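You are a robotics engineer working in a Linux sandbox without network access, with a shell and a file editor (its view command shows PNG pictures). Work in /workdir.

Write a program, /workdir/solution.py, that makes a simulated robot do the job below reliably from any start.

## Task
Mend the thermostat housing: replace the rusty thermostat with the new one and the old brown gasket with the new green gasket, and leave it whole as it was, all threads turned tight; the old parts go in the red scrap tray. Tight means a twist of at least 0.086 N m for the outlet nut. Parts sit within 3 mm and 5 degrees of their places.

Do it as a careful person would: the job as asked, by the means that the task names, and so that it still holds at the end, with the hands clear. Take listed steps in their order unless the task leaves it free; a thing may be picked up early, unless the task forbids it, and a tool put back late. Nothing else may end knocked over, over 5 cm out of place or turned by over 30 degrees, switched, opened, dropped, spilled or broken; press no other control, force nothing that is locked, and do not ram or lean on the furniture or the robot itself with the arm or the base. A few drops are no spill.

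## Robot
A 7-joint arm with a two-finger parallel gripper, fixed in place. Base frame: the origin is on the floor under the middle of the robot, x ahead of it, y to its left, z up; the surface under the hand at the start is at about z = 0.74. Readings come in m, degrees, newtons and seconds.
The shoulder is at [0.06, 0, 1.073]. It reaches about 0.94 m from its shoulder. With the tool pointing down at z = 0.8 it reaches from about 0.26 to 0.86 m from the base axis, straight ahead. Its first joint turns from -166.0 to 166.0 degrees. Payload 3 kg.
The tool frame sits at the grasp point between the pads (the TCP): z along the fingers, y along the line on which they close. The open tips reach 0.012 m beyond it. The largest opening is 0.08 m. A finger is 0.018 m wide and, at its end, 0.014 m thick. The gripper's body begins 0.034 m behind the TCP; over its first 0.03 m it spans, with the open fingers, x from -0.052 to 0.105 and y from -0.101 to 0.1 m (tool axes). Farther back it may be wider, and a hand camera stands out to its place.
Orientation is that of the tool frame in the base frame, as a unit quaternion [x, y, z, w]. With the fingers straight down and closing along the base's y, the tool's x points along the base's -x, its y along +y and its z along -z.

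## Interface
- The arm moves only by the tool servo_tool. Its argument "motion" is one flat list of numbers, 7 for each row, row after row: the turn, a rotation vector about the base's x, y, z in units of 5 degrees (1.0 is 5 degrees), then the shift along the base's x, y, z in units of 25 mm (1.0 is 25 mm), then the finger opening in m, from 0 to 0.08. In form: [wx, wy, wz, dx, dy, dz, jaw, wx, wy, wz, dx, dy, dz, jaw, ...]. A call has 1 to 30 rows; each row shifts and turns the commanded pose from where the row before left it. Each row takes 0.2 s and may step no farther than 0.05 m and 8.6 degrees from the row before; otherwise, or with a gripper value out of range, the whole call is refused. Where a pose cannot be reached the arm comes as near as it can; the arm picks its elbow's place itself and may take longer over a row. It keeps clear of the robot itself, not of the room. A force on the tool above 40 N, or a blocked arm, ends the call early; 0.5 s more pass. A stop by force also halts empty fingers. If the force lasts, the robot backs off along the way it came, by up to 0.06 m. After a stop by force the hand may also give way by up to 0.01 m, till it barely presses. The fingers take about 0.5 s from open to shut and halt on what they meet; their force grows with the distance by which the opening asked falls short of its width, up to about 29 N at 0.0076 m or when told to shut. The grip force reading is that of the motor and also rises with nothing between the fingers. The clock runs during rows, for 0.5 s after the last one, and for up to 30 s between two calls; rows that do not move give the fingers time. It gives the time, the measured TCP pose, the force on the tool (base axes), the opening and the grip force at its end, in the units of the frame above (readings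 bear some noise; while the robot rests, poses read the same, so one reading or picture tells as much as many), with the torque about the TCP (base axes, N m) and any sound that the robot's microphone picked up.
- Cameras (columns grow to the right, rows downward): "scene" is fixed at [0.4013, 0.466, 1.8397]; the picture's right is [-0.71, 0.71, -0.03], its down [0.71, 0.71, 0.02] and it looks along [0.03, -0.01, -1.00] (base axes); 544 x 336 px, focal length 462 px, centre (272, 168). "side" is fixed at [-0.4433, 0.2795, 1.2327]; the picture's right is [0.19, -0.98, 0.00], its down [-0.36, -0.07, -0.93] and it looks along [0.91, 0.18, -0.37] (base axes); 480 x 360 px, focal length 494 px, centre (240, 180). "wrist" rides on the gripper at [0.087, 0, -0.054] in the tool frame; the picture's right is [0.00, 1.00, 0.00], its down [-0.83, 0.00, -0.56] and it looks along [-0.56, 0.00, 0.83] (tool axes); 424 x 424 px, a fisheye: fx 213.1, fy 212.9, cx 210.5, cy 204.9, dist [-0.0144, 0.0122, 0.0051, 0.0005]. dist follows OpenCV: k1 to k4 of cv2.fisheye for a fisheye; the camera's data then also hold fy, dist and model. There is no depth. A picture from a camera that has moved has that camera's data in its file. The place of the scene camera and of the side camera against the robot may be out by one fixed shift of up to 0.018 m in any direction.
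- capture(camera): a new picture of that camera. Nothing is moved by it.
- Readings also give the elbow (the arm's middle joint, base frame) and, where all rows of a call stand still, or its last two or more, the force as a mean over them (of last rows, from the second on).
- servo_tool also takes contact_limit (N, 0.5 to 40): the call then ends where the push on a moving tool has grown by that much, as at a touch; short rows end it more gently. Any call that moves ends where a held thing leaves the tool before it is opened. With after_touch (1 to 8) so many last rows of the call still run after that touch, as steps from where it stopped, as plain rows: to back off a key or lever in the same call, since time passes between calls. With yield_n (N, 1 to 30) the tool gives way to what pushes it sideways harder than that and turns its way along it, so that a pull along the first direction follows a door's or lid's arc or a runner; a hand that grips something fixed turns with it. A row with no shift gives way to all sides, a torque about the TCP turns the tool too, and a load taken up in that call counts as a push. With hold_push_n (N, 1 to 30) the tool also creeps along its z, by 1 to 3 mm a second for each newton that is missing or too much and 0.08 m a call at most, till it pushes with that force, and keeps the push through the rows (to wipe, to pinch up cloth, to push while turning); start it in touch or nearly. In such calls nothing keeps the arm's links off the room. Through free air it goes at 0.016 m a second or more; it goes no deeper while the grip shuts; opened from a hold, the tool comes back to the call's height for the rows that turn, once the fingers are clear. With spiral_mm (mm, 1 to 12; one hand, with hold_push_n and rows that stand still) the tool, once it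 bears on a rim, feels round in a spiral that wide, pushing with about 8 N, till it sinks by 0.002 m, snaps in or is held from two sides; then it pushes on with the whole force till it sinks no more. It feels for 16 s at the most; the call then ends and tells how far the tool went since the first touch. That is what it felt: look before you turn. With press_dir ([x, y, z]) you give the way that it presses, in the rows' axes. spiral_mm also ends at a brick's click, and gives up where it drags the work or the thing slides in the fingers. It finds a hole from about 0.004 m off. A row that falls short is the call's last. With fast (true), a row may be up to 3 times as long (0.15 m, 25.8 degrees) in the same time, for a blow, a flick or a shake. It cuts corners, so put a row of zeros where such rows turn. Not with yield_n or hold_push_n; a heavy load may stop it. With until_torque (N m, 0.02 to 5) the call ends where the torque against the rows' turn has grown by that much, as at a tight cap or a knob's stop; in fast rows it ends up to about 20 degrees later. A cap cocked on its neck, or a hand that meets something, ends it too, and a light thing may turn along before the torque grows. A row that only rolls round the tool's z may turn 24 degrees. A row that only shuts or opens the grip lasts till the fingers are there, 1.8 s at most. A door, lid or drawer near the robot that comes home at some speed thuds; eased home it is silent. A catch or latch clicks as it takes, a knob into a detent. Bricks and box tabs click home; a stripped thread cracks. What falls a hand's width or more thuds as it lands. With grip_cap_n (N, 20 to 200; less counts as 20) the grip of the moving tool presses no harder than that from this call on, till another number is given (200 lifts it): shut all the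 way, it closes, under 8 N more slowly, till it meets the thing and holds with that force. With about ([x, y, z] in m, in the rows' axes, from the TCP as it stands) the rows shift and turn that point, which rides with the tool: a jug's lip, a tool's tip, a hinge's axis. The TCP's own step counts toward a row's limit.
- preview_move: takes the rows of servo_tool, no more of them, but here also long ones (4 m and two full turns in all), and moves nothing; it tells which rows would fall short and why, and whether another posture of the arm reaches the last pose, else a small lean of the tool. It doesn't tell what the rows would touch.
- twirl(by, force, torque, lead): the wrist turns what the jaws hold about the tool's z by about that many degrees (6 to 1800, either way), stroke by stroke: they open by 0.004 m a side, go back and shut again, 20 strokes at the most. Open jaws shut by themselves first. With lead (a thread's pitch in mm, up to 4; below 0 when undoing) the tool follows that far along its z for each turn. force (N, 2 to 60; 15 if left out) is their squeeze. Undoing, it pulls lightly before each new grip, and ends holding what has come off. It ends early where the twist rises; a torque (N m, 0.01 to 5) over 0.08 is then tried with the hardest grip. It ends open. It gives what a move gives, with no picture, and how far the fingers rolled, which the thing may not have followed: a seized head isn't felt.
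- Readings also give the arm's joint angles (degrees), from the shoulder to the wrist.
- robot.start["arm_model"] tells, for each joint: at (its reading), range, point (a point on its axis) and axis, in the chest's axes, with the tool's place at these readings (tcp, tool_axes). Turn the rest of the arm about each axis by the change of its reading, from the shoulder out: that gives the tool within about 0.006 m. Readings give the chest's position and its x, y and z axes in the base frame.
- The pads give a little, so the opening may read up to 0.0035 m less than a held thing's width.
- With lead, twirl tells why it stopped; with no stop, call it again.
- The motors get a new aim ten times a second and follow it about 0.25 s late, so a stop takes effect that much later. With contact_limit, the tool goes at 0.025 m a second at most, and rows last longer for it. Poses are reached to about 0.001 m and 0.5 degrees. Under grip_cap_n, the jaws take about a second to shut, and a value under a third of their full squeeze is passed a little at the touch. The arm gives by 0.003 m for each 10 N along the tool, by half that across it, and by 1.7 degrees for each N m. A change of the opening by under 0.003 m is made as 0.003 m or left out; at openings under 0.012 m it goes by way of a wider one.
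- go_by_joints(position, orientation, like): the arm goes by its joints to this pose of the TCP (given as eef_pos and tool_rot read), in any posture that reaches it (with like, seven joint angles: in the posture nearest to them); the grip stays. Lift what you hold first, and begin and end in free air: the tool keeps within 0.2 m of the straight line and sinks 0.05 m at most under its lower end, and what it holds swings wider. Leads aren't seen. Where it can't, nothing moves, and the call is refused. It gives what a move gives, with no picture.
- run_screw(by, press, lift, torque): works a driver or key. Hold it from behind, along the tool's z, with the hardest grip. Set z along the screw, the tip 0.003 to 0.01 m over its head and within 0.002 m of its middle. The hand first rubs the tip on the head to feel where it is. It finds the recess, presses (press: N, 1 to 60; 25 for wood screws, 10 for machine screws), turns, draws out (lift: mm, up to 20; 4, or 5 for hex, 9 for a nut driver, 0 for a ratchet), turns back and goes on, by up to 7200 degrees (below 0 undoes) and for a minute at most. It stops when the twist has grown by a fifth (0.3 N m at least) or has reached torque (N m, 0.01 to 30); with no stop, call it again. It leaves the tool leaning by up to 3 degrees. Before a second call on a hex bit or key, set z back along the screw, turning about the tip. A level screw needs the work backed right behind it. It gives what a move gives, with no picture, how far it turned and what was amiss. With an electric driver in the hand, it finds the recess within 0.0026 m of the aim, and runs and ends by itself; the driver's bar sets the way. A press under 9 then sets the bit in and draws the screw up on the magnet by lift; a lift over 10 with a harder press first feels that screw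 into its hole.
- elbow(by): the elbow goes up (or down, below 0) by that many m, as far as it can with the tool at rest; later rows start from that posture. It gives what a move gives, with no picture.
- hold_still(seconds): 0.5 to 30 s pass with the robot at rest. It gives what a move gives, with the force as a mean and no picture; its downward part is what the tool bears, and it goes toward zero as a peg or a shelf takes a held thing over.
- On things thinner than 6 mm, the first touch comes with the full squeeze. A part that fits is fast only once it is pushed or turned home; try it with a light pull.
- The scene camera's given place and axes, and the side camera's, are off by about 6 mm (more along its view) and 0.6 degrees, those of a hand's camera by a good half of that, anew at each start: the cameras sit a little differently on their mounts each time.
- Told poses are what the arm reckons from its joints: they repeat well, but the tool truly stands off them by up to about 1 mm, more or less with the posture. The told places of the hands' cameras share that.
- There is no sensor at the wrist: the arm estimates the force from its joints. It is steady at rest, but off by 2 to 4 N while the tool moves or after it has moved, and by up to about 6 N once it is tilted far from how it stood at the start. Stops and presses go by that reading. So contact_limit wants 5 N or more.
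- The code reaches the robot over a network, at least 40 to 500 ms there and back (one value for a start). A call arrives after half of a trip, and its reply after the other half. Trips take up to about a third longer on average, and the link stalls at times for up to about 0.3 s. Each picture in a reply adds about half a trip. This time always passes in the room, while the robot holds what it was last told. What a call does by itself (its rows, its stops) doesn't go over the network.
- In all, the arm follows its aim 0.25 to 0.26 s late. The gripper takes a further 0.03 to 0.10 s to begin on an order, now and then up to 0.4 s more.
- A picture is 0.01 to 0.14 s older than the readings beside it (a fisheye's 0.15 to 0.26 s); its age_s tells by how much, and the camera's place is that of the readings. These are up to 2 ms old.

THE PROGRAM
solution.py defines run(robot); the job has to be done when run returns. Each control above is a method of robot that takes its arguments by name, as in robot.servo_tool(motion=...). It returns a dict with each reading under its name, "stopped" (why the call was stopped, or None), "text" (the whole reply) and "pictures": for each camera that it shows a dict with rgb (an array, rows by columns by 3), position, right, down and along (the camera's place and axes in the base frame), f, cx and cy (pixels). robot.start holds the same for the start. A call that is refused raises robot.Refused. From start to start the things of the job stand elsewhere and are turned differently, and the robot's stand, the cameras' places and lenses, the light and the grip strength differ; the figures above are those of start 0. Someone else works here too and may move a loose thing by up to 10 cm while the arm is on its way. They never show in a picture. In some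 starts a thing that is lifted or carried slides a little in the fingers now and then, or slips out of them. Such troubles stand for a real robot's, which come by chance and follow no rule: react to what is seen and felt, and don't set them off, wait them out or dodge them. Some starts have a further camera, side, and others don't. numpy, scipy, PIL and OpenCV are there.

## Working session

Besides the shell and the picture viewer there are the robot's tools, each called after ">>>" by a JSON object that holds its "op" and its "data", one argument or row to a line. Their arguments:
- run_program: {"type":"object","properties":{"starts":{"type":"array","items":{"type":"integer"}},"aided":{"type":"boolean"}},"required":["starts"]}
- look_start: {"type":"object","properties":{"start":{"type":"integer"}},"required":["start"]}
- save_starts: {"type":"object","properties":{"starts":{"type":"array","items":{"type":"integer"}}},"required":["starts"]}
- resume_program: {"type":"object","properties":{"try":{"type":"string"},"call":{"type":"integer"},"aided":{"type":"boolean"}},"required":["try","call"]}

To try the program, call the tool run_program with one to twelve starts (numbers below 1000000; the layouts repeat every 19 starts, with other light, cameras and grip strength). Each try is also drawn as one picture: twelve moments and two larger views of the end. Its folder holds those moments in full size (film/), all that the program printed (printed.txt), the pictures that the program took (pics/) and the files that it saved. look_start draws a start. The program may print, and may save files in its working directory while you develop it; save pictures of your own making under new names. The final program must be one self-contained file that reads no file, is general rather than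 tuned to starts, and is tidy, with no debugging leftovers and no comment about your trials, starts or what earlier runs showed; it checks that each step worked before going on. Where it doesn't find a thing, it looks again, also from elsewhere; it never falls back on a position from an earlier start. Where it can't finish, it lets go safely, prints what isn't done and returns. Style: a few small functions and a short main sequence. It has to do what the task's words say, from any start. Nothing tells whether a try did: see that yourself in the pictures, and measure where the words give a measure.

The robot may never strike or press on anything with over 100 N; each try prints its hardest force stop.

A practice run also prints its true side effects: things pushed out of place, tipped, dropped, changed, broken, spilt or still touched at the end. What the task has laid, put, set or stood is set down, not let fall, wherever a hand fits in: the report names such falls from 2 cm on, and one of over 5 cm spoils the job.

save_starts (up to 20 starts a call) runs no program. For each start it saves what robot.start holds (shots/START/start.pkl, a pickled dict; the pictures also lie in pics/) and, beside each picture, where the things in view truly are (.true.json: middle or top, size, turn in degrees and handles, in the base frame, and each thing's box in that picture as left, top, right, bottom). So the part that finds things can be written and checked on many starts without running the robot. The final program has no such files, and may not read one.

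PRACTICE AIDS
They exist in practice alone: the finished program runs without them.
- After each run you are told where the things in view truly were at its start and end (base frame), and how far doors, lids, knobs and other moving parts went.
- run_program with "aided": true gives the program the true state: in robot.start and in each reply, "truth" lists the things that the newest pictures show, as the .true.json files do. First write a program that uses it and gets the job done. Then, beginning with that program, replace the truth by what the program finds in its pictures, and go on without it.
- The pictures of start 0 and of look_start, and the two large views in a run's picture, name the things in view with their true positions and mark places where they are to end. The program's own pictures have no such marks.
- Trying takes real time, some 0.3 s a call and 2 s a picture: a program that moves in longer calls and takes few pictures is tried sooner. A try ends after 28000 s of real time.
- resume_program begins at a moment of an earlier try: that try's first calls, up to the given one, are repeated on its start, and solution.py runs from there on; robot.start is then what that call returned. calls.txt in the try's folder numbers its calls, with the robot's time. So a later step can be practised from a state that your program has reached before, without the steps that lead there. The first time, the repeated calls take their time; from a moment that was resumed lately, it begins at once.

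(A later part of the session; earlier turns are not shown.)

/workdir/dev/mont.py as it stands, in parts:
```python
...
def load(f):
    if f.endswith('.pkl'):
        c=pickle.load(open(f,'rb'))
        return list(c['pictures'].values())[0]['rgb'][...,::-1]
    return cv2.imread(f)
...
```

```bash
cd /workdir; for s in 1 5; do echo == $s; cat runs/011_start$s/log.txt | cut -c1-220 | head -80; done; ls runs/011_start1
```

```text
== 1
grip new thermostat 27.1 0.0 22.2 ([37.0, -116.0, 29.0], 176, 61)
   lift 28.9 [0.7349, -0.2284, 0.9018] 0.0 ([37.0, -115.0, 138.0], 176, 61)  
   out 30.4 [0.6395, -0.198, 0.9009] 0.0 ([-63.0, -125.0, 138.0], 176, 61)  
   back 32.0 [0.7345, -0.2285, 0.9015] 0.0 ([36.0, -115.0, 138.0], 176, 61)  
   down 33.6 [0.7345, -0.2283, 0.8069] 0.0 ([36.0, -115.0, 44.0], 176, 61)  
grip new green gasket 47.2 0.0024 27.8 ([-0.0, 46.0, 9.0], 0, 0)
   lift 49.0 [0.5173, -0.3847, 0.8672] 0.0024 ([-0.0, 46.0, 8.0], 0, 0)  
   out 50.5 [0.4372, -0.3252, 0.8668] 0.0024 ([0.0, 46.0, 8.0], 0, 0)  
   back 52.1 [0.5176, -0.3848, 0.8665] 0.0024 ([-0.0, 45.0, 8.0], 0, 0)  
   down 53.7 [0.5175, -0.3851, 0.7727] 0.0024 ([-0.0, 46.0, 9.0], 0, 0)  
grip new green gasket 64.9 0.0024 28.3 ([-0.0, 46.0, 8.0], 0, 0)
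   lift 66.7 [0.5179, -0.384, 0.867] 0.0024 ([-1.0, 46.0, 9.0], 0, 0)  
   out 68.2 [0.4379, -0.325, 0.8668] 0.0024 ([-1.0, 46.0, 9.0], 0, 0)  
   back 69.9 [0.5177, -0.3851, 0.8663] 0.0024 ([-1.0, 45.0, 8.0], 0, 0)  
   down 71.5 [0.5182, -0.3842, 0.7713] 0.0024 ([-1.0, 46.0, 8.0], 0, 0)  
grip new green gasket 82.4 0.0024 28.3 ([-0.0, 46.0, 8.0], 0, 1)
   lift 84.3 [0.5191, -0.3856, 0.8674] 0.0024 ([-0.0, 46.0, 8.0], 0, 0)  
   out 85.9 [0.4392, -0.3258, 0.8669] 0.0024 ([-0.0, 46.0, 8.0], 0, 0)  
   back 87.5 [0.5193, -0.3858, 0.8664] 0.0024 ([-0.0, 46.0, 8.0], 0, 0)  
   down 89.1 [0.5192, -0.3859, 0.7717] 0.0024 ([0.0, 46.0, 8.0], 0, 0)  
grip new green gasket 100.8 0.0024 27.7 ([-0.0, 46.0, 9.0], 0, 0)
   lift 102.5 [0.5196, -0.3843, 0.8675] 0.0024 ([-1.0, 45.0, 9.0], 0, 0)  
   out 104.3 [0.4396, -0.325, 0.8671] 0.0024 ([-1.0, 45.0, 8.0], 0, 0)  
   back 105.9 [0.5196, -0.3849, 0.8672] 0.0024 ([-1.0, 46.0, 8.0], 0, 0)  
   down 107.4 [0.5198, -0.3846, 0.772] 0.0024 ([-0.0, 46.0, 9.0], 0, 0)  
== 5
grip new thermostat 34.4 0.0114 41.0 ([-1.0, -0.0, 26.0], 0, 1)
   lift 36.5 [0.5455, 0.4795, 0.9016] 0.0114 ([-1.0, -0.0, 27.0], 0, 1)  
   out 38.3 [0.47, 0.4136, 0.9008] 0.0114 ([-1.0, -0.0, 26.0], 0, 1)  
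   back 40.3 [0.5456, 0.4796, 0.9013] 0.0114 ([-1.0, -0.0, 26.0], 0, 1)  
   down 42.2 [0.5456, 0.4801, 0.8072] 0.0114 ([-0.0, -0.0, 26.0], 0, 1)  
grip new thermostat 56.2 0.0114 40.9 ([-0.0, -0.0, 26.0], 0, 0)
   lift 58.4 [0.5463, 0.4791, 0.9015] 0.0114 ([-1.0, 1.0, 26.0], 0, 0)  
   out 60.5 [0.4712, 0.4137, 0.9019] 0.0114 ([-0.0, 0.0, 26.0], 0, 0)  
   back 62.4 [0.5467, 0.4797, 0.9018] 0.0114 ([-0.0, -0.0, 26.0], 0, 0)  
   down 64.2 [0.5467, 0.4795, 0.8068] 0.0114 ([-1.0, 0.0, 26.0], 0, 0)  
grip new thermostat 78.0 0.0114 40.7 ([-1.0, -0.0, 26.0], 0, 1)
   lift 80.2 [0.5466, 0.48, 0.9018] 0.0114 ([-0.0, -0.0, 27.0], 0, 1)  
   out 82.3 [0.4715, 0.4137, 0.9024] 0.0114 ([-1.0, -0.0, 26.0], 0, 1)  
   back 84.1 [0.5474, 0.4801, 0.9021] 0.0114 ([0.0, 0.0, 26.0], 0, 1)  
   down 86.0 [0.5469, 0.4806, 0.8073] 0.0114 ([-0.0, 0.0, 26.0], 0, 1)  
MOVED new thermostat ([0.547, 0.481, 0.766], 52.0, 0) ([0.626, 0.438, 0.763], 52.0, 60) 94.9
cal0.pkl
cal1.pkl
cal2.pkl
cal3.pkl
calls.txt
film
film.png
gasket0_a.pkl
gasket0_b.pkl
gasket1_a.pkl
gasket2_a.pkl
gasket3_a.pkl
log.txt
mostat0_a.pkl
mostat0_b.pkl
over0.pkl
over1.pkl
pics
printed.txt
solution.py
```

```bash
cd /workdir; for s in 2 3 4 6 7 8 9 10 11 13; do echo == $s; grep -E "MOVED|DROP|grip|left" runs/011_start$s/log.txt | cut -c1-200; done
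```

```text
== 2
grip new green gasket 33.3 0.0024 25.3 ([0.0, -45.0, 8.0], -180, 0)
grip new green gasket 54.1 0.0024 25.9 ([1.0, -45.0, 8.0], -180, 0)
grip new green gasket 75.9 0.0024 26.2 ([-0.0, -45.0, 9.0], -180, 0)
grip new green gasket 96.3 0.0024 25.2 ([-0.0, -45.0, 9.0], -180, 0)
== 3
grip new green gasket 29.9 0.0023 33.0 ([-1.0, -45.0, 8.0], -180, 0)
grip new green gasket 48.3 0.0023 32.9 ([-1.0, -45.0, 8.0], -180, 0)
   down 55.3 [0.7974, 0.1926, 0.7728] 0.0 ([-1.0, -45.0, 24.0], -180, 0) stopped in row 5: the held thing left the tool; the commanded pose is now the measured one 
DROP new green gasket down ([0.821, 0.154, 0.749], -150.0, 0)
grip new green gasket 64.3 0.0023 33.2 ([1.0, -46.0, 8.0], -180, 0)
grip new green gasket 82.6 0.0023 32.7 ([0.0, -45.0, 8.0], -180, 0)
== 4
grip new thermostat 31.1 0.0115 37.1 ([-0.0, 0.0, 26.0], 0, 1)
grip new green gasket 53.5 0.0022 37.7 ([0.0, -45.0, 9.0], -180, 0)
grip new thermostat 75.9 0.0115 36.7 ([-0.0, -0.0, 26.0], 0, 1)
grip new green gasket 97.3 0.0022 37.4 ([-0.0, -45.0, 8.0], -180, 0)
grip new thermostat 120.0 0.0115 37.3 ([1.0, 0.0, 26.0], 0, 1)
grip new green gasket 143.3 0.0022 37.2 ([-0.0, -45.0, 8.0], -180, 0)
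grip new thermostat 166.3 0.0115 37.2 ([1.0, -1.0, 26.0], 0, 1)
grip new green gasket 187.1 0.0022 36.9 ([-0.0, -44.0, 9.0], -180, 0)
== 6
grip new green gasket 28.1 0.0025 28.0 ([1.0, 45.0, 9.0], 0, 0)
MOVED new green gasket ([0.578, 0.189, 0.749], 114.0, 0) ([0.58, 0.191, 0.749], 114.0, 0) 42.3
grip new green gasket 49.4 0.0025 27.9 ([1.0, 45.0, 8.0], 0, 0)
grip new green gasket 68.0 0.0025 28.6 ([-0.0, 45.0, 8.0], 0, 0)
== 7
grip new thermostat 25.9 0.0114 23.6 ([1.0, 0.0, 26.0], -180, 1)
grip new green gasket 45.1 0.0021 23.4 ([0.0, -45.0, 9.0], 180, 0)
grip new thermostat 65.4 0.0114 23.8 ([-0.0, -0.0, 26.0], -180, 0)
grip new green gasket 86.3 0.0026 24.3 ([-0.0, -45.0, 8.0], 180, 0)
grip new thermostat 107.5 0.0114 24.0 ([0.0, 0.0, 26.0], -180, 1)
grip new green gasket 127.0 0.0026 24.0 ([-0.0, -45.0, 8.0], 180, 0)
grip new thermostat 146.4 0.0114 24.1 ([1.0, 1.0, 26.0], -180, 1)
grip new green gasket 166.1 0.0026 24.0 ([-1.0, -45.0, 8.0], 180, 0)
== 8
grip new thermostat 29.3 0.0116 28.3 ([-0.0, 1.0, 25.0], -180, 1)
grip new green gasket 52.5 0.0024 28.1 ([0.0, -45.0, 9.0], 180, 0)
grip new thermostat 75.9 0.0116 27.6 ([1.0, -0.0, 27.0], -180, 1)
grip new green gasket 99.3 0.0024 27.9 ([-0.0, -45.0, 9.0], 180, 0)
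grip new thermostat 121.7 0.0116 28.2 ([-1.0, -0.0, 26.0], -180, 0)
   lift 123.1 [0.6448, -0.1772, 0.8568] 0.0 ([37.0, -2.0, 94.0], -179, 61) stopped in row 4: the held thing left the tool; the commanded pose is now the measured one 
DROP new thermostat lift ([0.629, -0.211, 0.763], -117.0, 61)
grip new green gasket 135.7 0.0024 27.6 ([-0.0, -45.0, 8.0], 180, 0)
grip new green gasket 154.2 0.0024 28.2 ([1.0, -45.0, 8.0], 180, 0)
== 9
grip new green gasket 27.8 0.0024 33.6 ([0.0, 45.0, 9.0], 0, 0)
grip new green gasket 44.4 0.0024 33.6 ([-0.0, 45.0, 8.0], 0, 0)
grip new green gasket 64.0 0.0024 33.6 ([0.0, 45.0, 9.0], 0, 0)
grip new green gasket 81.3 0.0024 33.5 ([-1.0, 45.0, 9.0], 0, 0)
== 10
grip new green gasket 36.3 0.0022 43.9 ([1.0, 46.0, 9.0], 0, 0)
grip new green gasket 61.3 0.0022 43.6 ([0.0, 46.0, 9.0], 0, 0)
grip new green gasket 83.2 0.0022 43.8 ([-1.0, 46.0, 9.0], 0, 0)
grip new green gasket 104.7 0.0022 43.5 ([0.0, 46.0, 8.0], 0, 0)
== 11
grip new thermostat 38.1 0.0112 40.9 ([0.0, 0.0, 27.0], 0, 1)
grip new green gasket 62.7 0.0 29.5 ([2.0, -128.0, 8.0], 181, 0)
grip new thermostat 86.8 0.0112 41.4 ([-1.0, -0.0, 26.0], 0, 0)
grip new green gasket 110.7 0.0022 41.5 ([-1.0, -46.0, 8.0], 180, 0)
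grip new thermostat 134.4 0.0112 41.1 ([-0.0, -0.0, 26.0], 0, 1)
grip new green gasket 158.2 0.0022 40.6 ([-0.0, -45.0, 8.0], 180, 0)
grip new thermostat 182.1 0.0112 40.6 ([-1.0, 1.0, 26.0], 0, 1)
grip new green gasket 205.6 0.0022 40.5 ([0.0, -46.0, 8.0], 180, 0)
== 13
grip new thermostat 32.0 0.0112 44.0 ([-0.0, -0.0, 27.0], 0, 1)
grip new green gasket 54.7 0.0022 43.8 ([1.0, 45.0, 9.0], 0, 0)
MOVED new thermostat ([0.598, 0.478, 0.766], 88.0, 0) ([0.617, 0.447, 0.765], 67.0, 62) 72.1
grip new green gasket 82.1 0.0022 44.3 ([-0.0, 45.0, 8.0], 0, 0)
grip new green gasket 101.5 0.0021 44.3 ([0.0, 45.0, 9.0], 0, 0)
grip new green gasket 120.8 0.0022 43.7 ([0.0, 45.0, 8.0], 0, 0)
```

```bash
cd /workdir; cat dev/mont.py; cat runs/011_start1/calls.txt | head -40; cat runs/011_start13/calls.txt | head -30; cat runs/011_start1/printed.txt | head
```

```text
import sys,pickle,cv2,numpy as np
def load(f):
    if f.endswith('.pkl'):
        c=pickle.load(open(f,'rb'))
        return list(c['pictures'].values())[0]['rgb'][...,::-1]
    return cv2.imread(f)
out,scale,cols=sys.argv[1],float(sys.argv[2]),int(sys.argv[3])
crop=None; fs=sys.argv[4:]
if ',' in fs[0]: crop=[int(x) for x in fs[0].split(',')]; fs=fs[1:]
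ims=[]
for f in fs:
    im=load(f)
    if crop: im=im[crop[1]:crop[3],crop[0]:crop[2]]
    im=cv2.resize(im,None,fx=scale,fy=scale,interpolation=cv2.INTER_CUBIC)
    cv2.putText(im,f.split('/')[-1],(4,14),0,0.5,(0,255,255),1)
    ims.append(im)
h=max(i.shape[0] for i in ims); w=max(i.shape[1] for i in ims)
ims=[cv2.copyMakeBorder(i,0,h-i.shape[0],0,w-i.shape[1],0) for i in ims]
while len(ims)%cols: ims.append(ims[0]*0)
cv2.imwrite(out,np.vstack([np.hstack(ims[i:i+cols]) for i in range(0,len(ims),cols)]))
1 2.5 s servo_tool
2 2.6 s capture
3 4.0 s servo_tool
4 4.1 s capture
5 7.1 s servo_tool
6 7.1 s capture
7 10.0 s servo_tool
8 10.0 s capture
9 16.7 s servo_tool
10 17.5 s servo_tool
11 17.6 s capture
12 20.0 s servo_tool
13 20.1 s capture
14 21.7 s servo_tool
15 22.7 s servo_tool
16 22.7 s capture
17 23.7 s servo_tool
18 24.5 s servo_tool
19 26.1 s servo_tool
20 27.1 s servo_tool
21 28.9 s servo_tool
22 30.4 s servo_tool
23 32.0 s servo_tool
24 33.6 s servo_tool
25 33.6 s capture
26 36.4 s servo_tool
27 37.4 s servo_tool
28 38.9 s servo_tool
29 41.6 s servo_tool
30 42.8 s servo_tool
31 42.9 s capture
32 43.9 s servo_tool
33 44.6 s servo_tool
34 46.2 s servo_tool
35 47.2 s servo_tool
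36 49.0 s servo_tool
37 50.5 s servo_tool
38 52.1 s servo_tool
39 53.7 s servo_tool
40 53.7 s capture
1 3.4 s servo_tool
2 3.5 s capture
3 5.8 s servo_tool
4 5.9 s capture
5 9.2 s servo_tool
6 9.4 s capture
7 12.3 s servo_tool
8 12.4 s capture
9 19.9 s servo_tool
10 20.7 s servo_tool
11 20.9 s capture
12 23.5 s servo_tool
13 23.6 s capture
14 25.5 s servo_tool
15 26.6 s servo_tool
16 26.7 s capture
17 27.6 s servo_tool
18 28.5 s servo_tool
19 29.3 s servo_tool
20 31.0 s servo_tool
21 32.0 s servo_tool
22 33.9 s servo_tool
23 35.5 s servo_tool
24 37.1 s servo_tool
25 38.8 s servo_tool
26 38.9 s capture
27 41.8 s servo_tool
28 43.1 s servo_tool
29 44.6 s servo_tool
30 47.3 s servo_tool
```

```bash
cd /workdir; python dev/mont.py tmp/m.png 1.2 3 runs/011_start1/over0.pkl runs/011_start1/cal0.pkl runs/011_start1/cal1.pkl runs/011_start1/cal2.pkl runs/011_start1/over1.pkl runs/011_start1/mostat0_b.pkl
```

```text
(no output)
```

View /workdir/tmp/m.png

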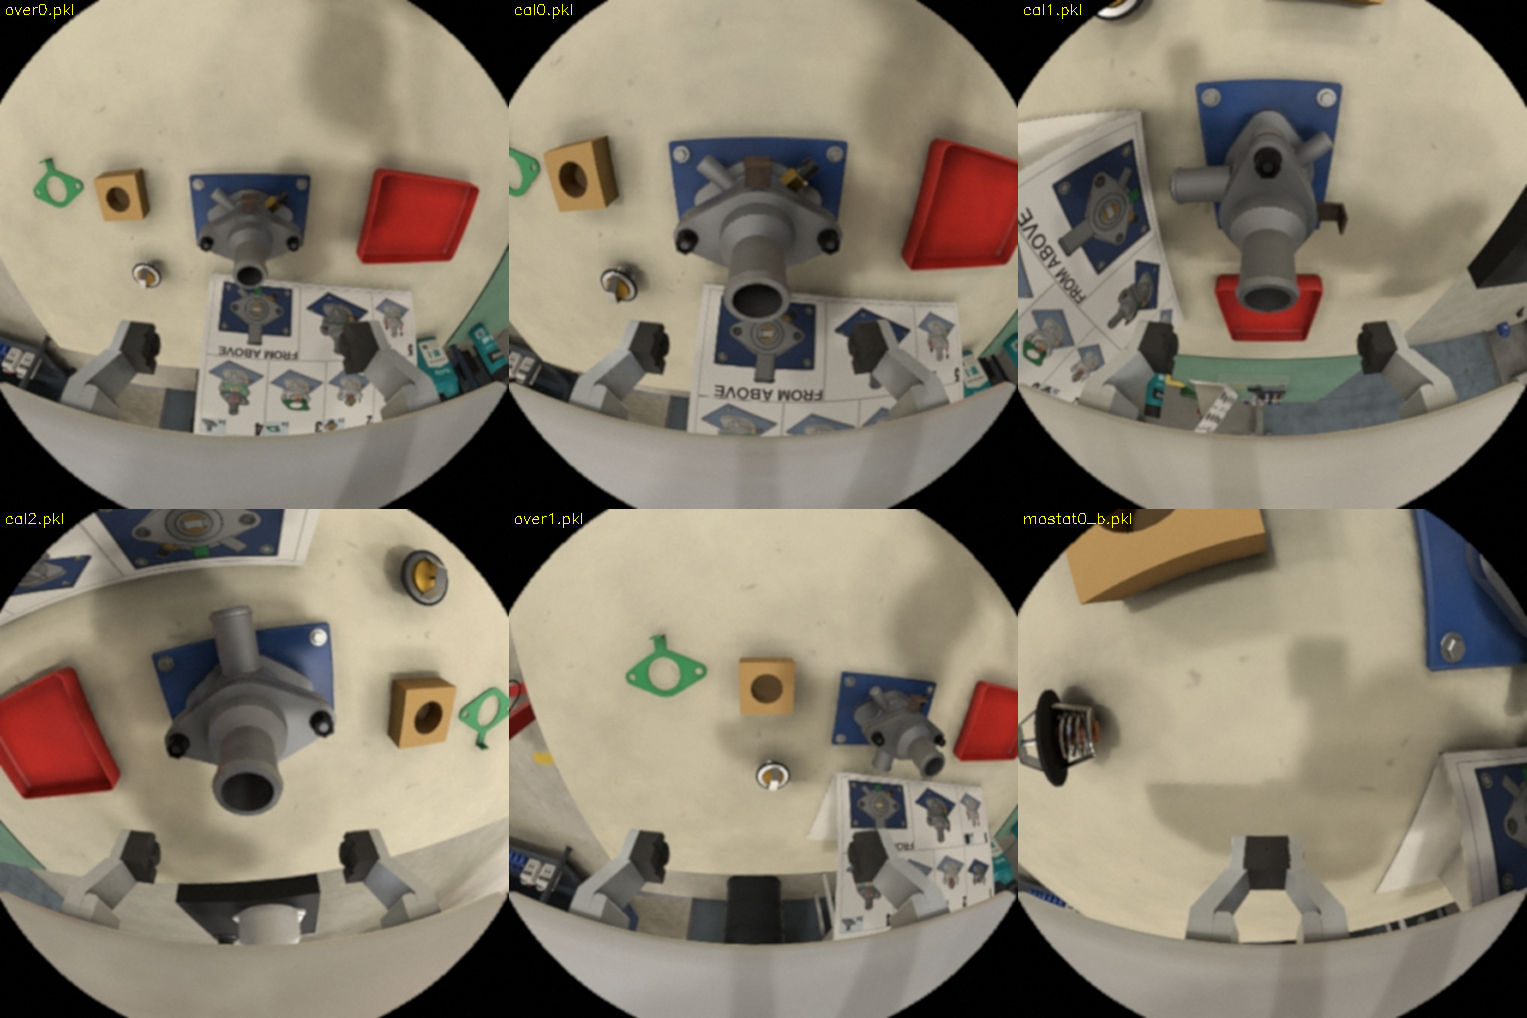

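```bash
cd /workdir; python dev/mont.py tmp/m.png 0.9 4 runs/011_start{2,3,4,5,6,7,8,9,10,11,13}/over1.pkl runs/011_start5/mostat3_a.pkl
```

```text
(no output)
```

View /workdir/tmp/m.png

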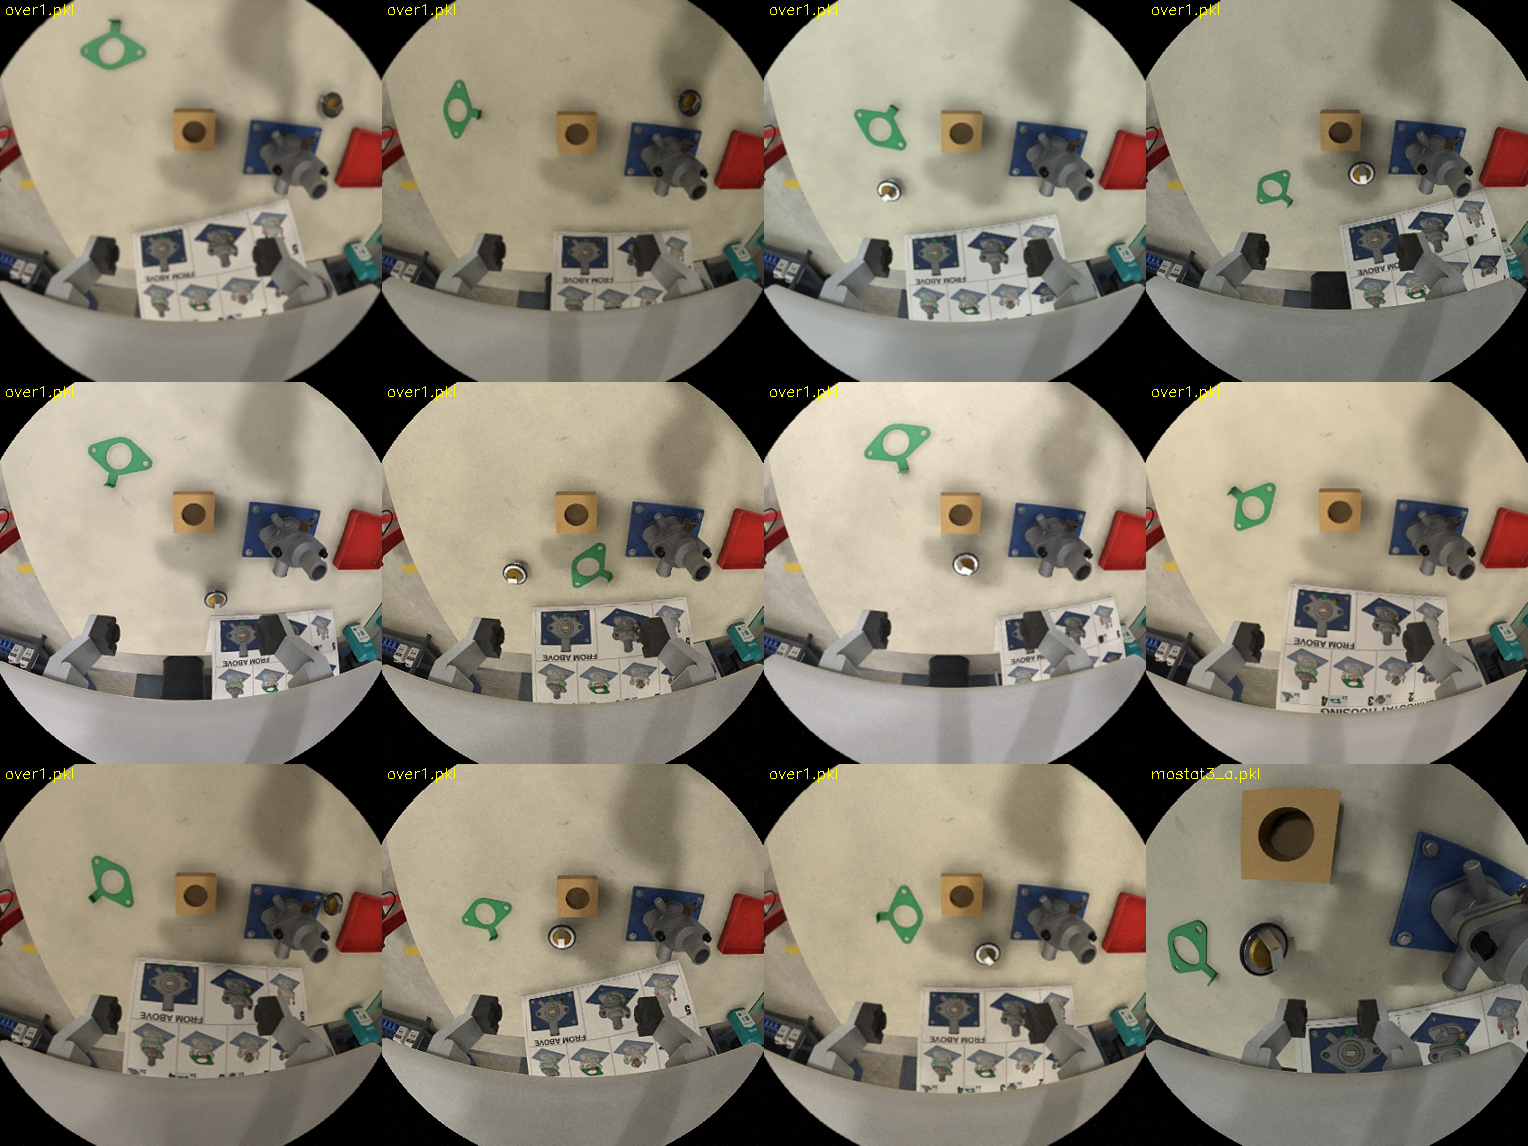

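```bash
cd /workdir; python - <<'E'
import pickle,numpy as np
c=pickle.load(open('runs/011_start1/cal1.pkl','rb'))
p=c['pictures']['wrist']
print({k:(v if k!='rgb' else v.shape) for k,v in p.items()})
print(c['reading']['eef_pos'],c['reading']['tool_rot'])
for t in c['truth']: print(t)
s=pickle.load(open('shots/3/start.pkl','rb'))
print(s['arm_model'])
print({k:(v if k!='rgb' else v.shape) for k,v in s['pictures']['scene'].items()})
E
python dev/mont.py tmp/m.png 3.2 2 90,240,330,350 runs/002_start0/g{0,1,2,3,4}.pkl runs/011_start1/mostat0_b.pkl runs/011_start1/cal0.pkl runs/011_start1/mostat0_a.pkl
```

```text
{'position': array([ 0.6305, -0.1782,  0.9582]), 'right': array([-1.    ,  0.0014, -0.0023]), 'down': array([-0.0008,  0.6506,  0.7594]), 'along': array([ 0.0025,  0.7594, -0.6506]), 'f': 213.1, 'cx': 210.5, 'cy': 204.9, 'fy': 212.9, 'dist': array([-0.0144,  0.0122,  0.0051,  0.0005]), 'model': 'fisheye', 'age_s': 0.236, 'rgb': (424, 424, 3)}
[0.6299, -0.0806, 0.9296] [0.701, -0.701, -0.093, -0.093]
{'name': 'new thermostat', 'centre': [0.735, -0.228, 0.765], 'size': [0.054, 0.054, 0.051], 'yaw': 168.0, 'tilt': 0, 'foot_top_z': [0.74, 0.791]}
{'name': 'new green gasket', 'centre': [0.562, -0.385, 0.749], 'size': [0.128, 0.093, 0.018], 'yaw': -90.0, 'tilt': 0, 'foot_top_z': [0.74, 0.758]}
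{'name': 'water outlet', 'centre': [0.63, -0.05, 0.85], 'size': [0.128, 0.072, 0.074], 'yaw': -90.0, 'tilt': 0, 'foot_top_z': [0.813, 0.887]}
{'name': 'outlet nut', 'centre': [0.63, 0.002, 0.829], 'size': [0.017, 0.017, 0.012], 'yaw': -90.0, 'tilt': 0, 'foot_top_z': [0.823, 0.835]}
{'name': 'outlet nut', 'centre': [0.63, -0.102, 0.829], 'size': [0.017, 0.017, 0.012], 'yaw': -90.0, 'tilt': 0, 'foot_top_z': [0.823, 0.835]}
{'name': 'rusty thermostat', 'centre': [0.63, -0.05, 0.805], 'size': [0.054, 0.054, 0.051], 'yaw': -90.0, 'tilt': 0, 'foot_top_z': [0.78, 0.831]}
{'name': 'old brown gasket', 'centre': [0.62, -0.05, 0.819], 'size': [0.128, 0.093, 0.018], 'yaw': -90.0, 'tilt': 0, 'foot_top_z': [0.81, 0.828]}
{'name': 'red scrap tray inside', 'top': [0.63, 0.24, 0.744], 'size': [0.204, 0.144], 'yaw': -90.0}
{'name': 'thermostat rest', 'centre': [0.59, -0.24, 0.756], 'size': [0.07, 0.07, 0.032], 'yaw': -90.0, 'tilt': 0, 'foot_top_z': [0.74, 0.772]}
{'name': 'leaflet', 'centre': [0.872, 0.076, 0.873], 'size': [0.42, 0.193, 0.265], 'yaw': -99.0, 'tilt': 0, 'foot_top_z': [0.74, 1.005]}
{'name': 'red scrap tray', 'centre': [0.63, 0.24, 0.755], 'size': [0.22, 0.16, 0.03], 'yaw': -90.0, 'tilt': 0, 'foot_top_z': [0.74, 0.77]}
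{'at': [78.48, -29.18, 1.11, 141.41, 0.62, 67.78, 79.26], 'range': [[-164.0, 164.0], [-99.0, 99.0], [-164.0, 164.0], [6.0, 174.0], [-164.0, 164.0], [-33.0, 179.0], [-209.0, 119.0]], 'point': [[0.06, 0.0, 0.0], [0.06, 0.0, 0.0], [0.0292, -0.151, 0.2759], [0.042, -0.0801, 0.3161], [0.1135, 0.2999, 0.2472], [0.1135, 0.2999, 0.2472], [0.1299, 0.3864, 0.1402]], 'axis': [[0.0, 0.0, 1.0], [-0.9798, 0.1998, 0.0], [-0.0974, -0.4777, 0.8731], [-0.983, 0.1832, -0.0094], [0.1731, 0.9093, -0.3784], [-0.9823, 0.1872, 0.0007], [-0.0007, -0.0001, -1.0]], 'slides': [False, False, False, False, False, False, False], 'tcp': [0.1298, 0.3864, 0.0402], 'tool_axes': [[-1.0, 0.0009, 0.0007], [0.0009, 1.0, -0.0001], [-0.0007, -0.0001, -1.0]]}
{'position': array([-0.0186,  0.499 ,  1.6691]), 'right': array([-0.0359, -0.9994,  0.    ]), 'down': array([-0.825 ,  0.0296, -0.5644]), 'along': array([ 0.564 , -0.0202, -0.8255]), 'f': 414.6, 'cx': 272.0, 'cy': 168.0, 'age_s': 0.107, 'rgb': (336, 544, 3)}
```

View /workdir/tmp/m.png

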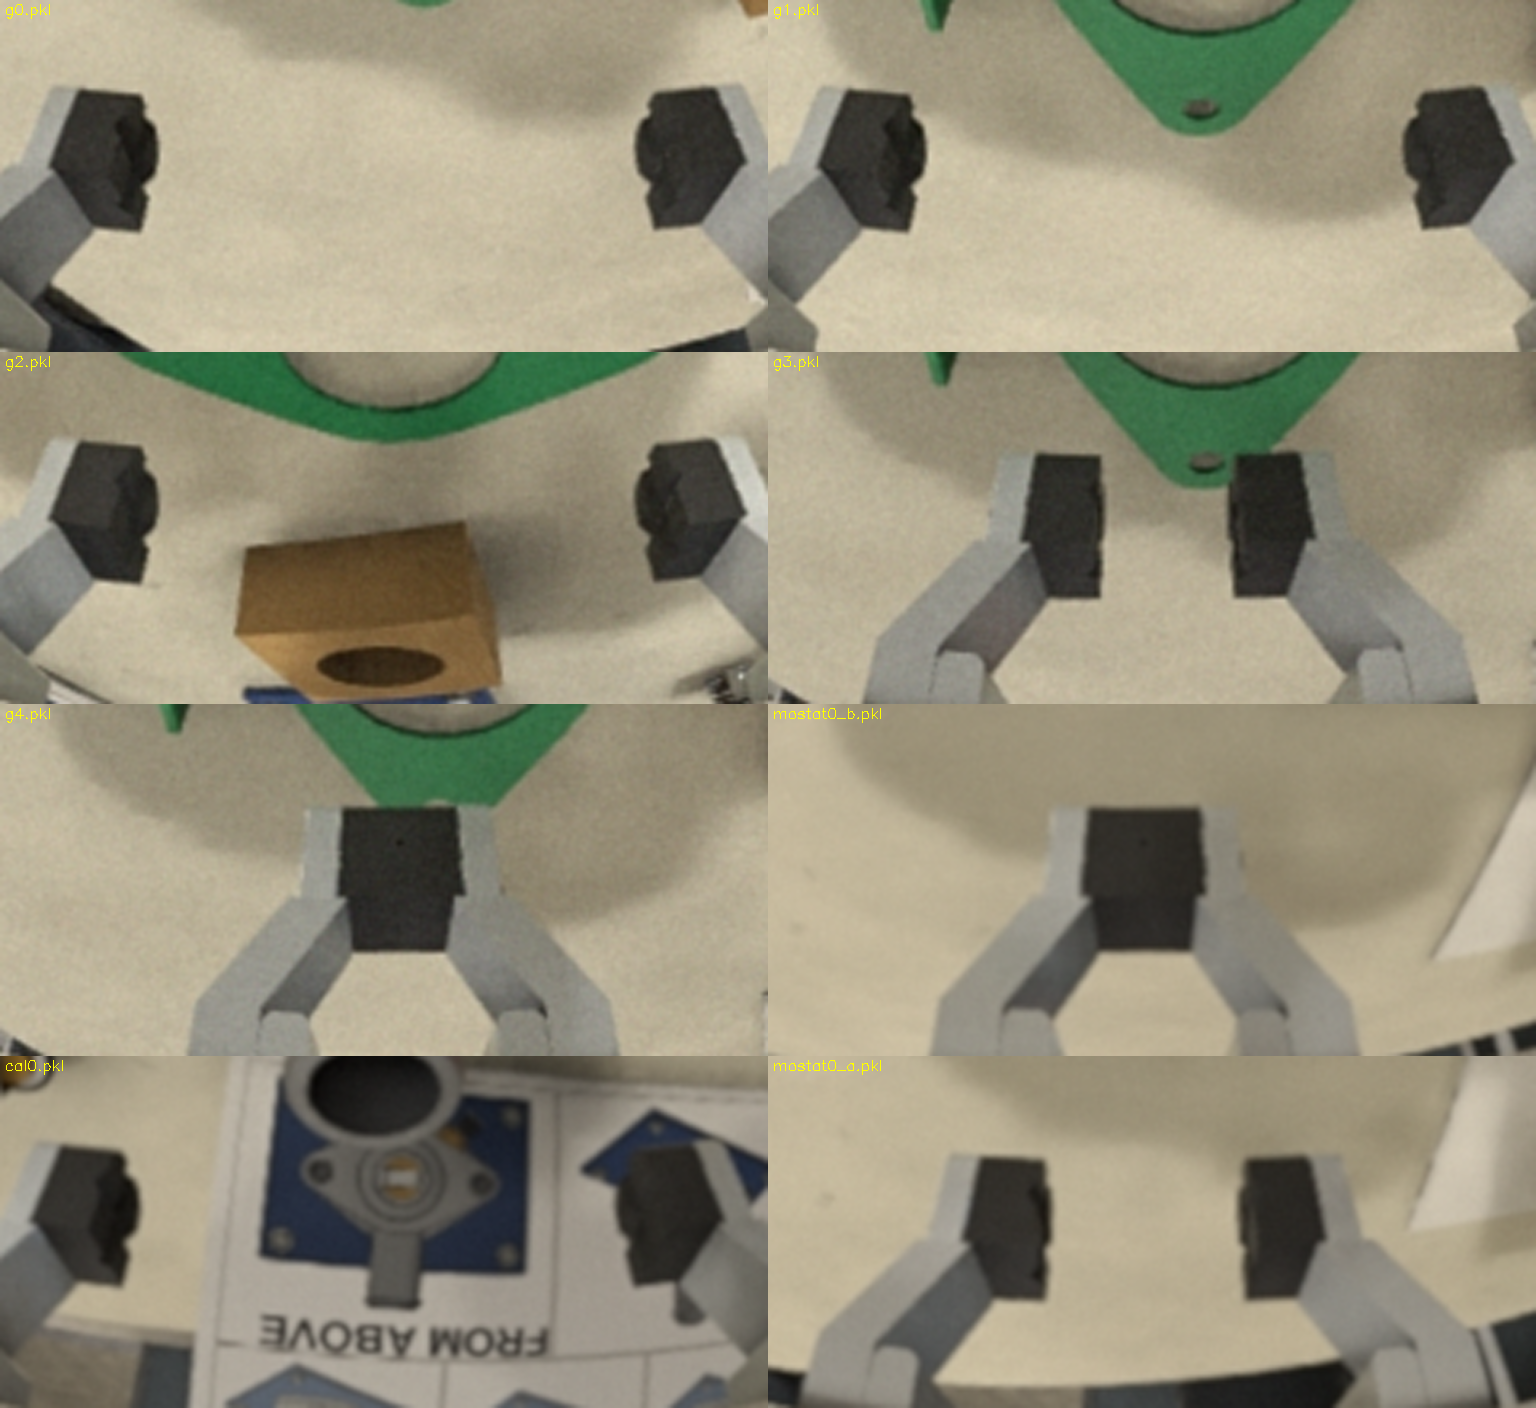

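```bash
cd /workdir; python dev/mont.py tmp/m.png 1.0 4 runs/008_start0/{nt_a,nt_c,nt_e,nt_g,o_a,o_c,n_a,n_c,open_a,ng_c}.pkl runs/006_start0/{bare_a,bare_c}.pkl; ls runs/008_start0/*.pkl | xargs -n1 basename | tr '\n' ' '
```

```text
cling0.pkl cling1.pkl n_a.pkl n_b.pkl n_c.pkl n_d.pkl n_e.pkl n_f.pkl ng_a.pkl ng_b.pkl ng_c.pkl ng_d.pkl ng_e.pkl ng_f.pkl ng_g.pkl ng_h.pkl nt_a.pkl nt_b.pkl nt_c.pkl nt_d.pkl nt_e.pkl nt_f.pkl nt_g.pkl nt_h.pkl nt_i.pkl o_a.pkl o_b.pkl o_c.pkl o_d.pkl o_e.pkl og_a.pkl og_b.pkl og_c.pkl og_d.pkl og_held.pkl og_put.pkl open_a.pkl open_b.pkl open_c.pkl ot_held.pkl ot_put.pkl outlet_held.pkl outlet_put.pkl s0.pkl 
```

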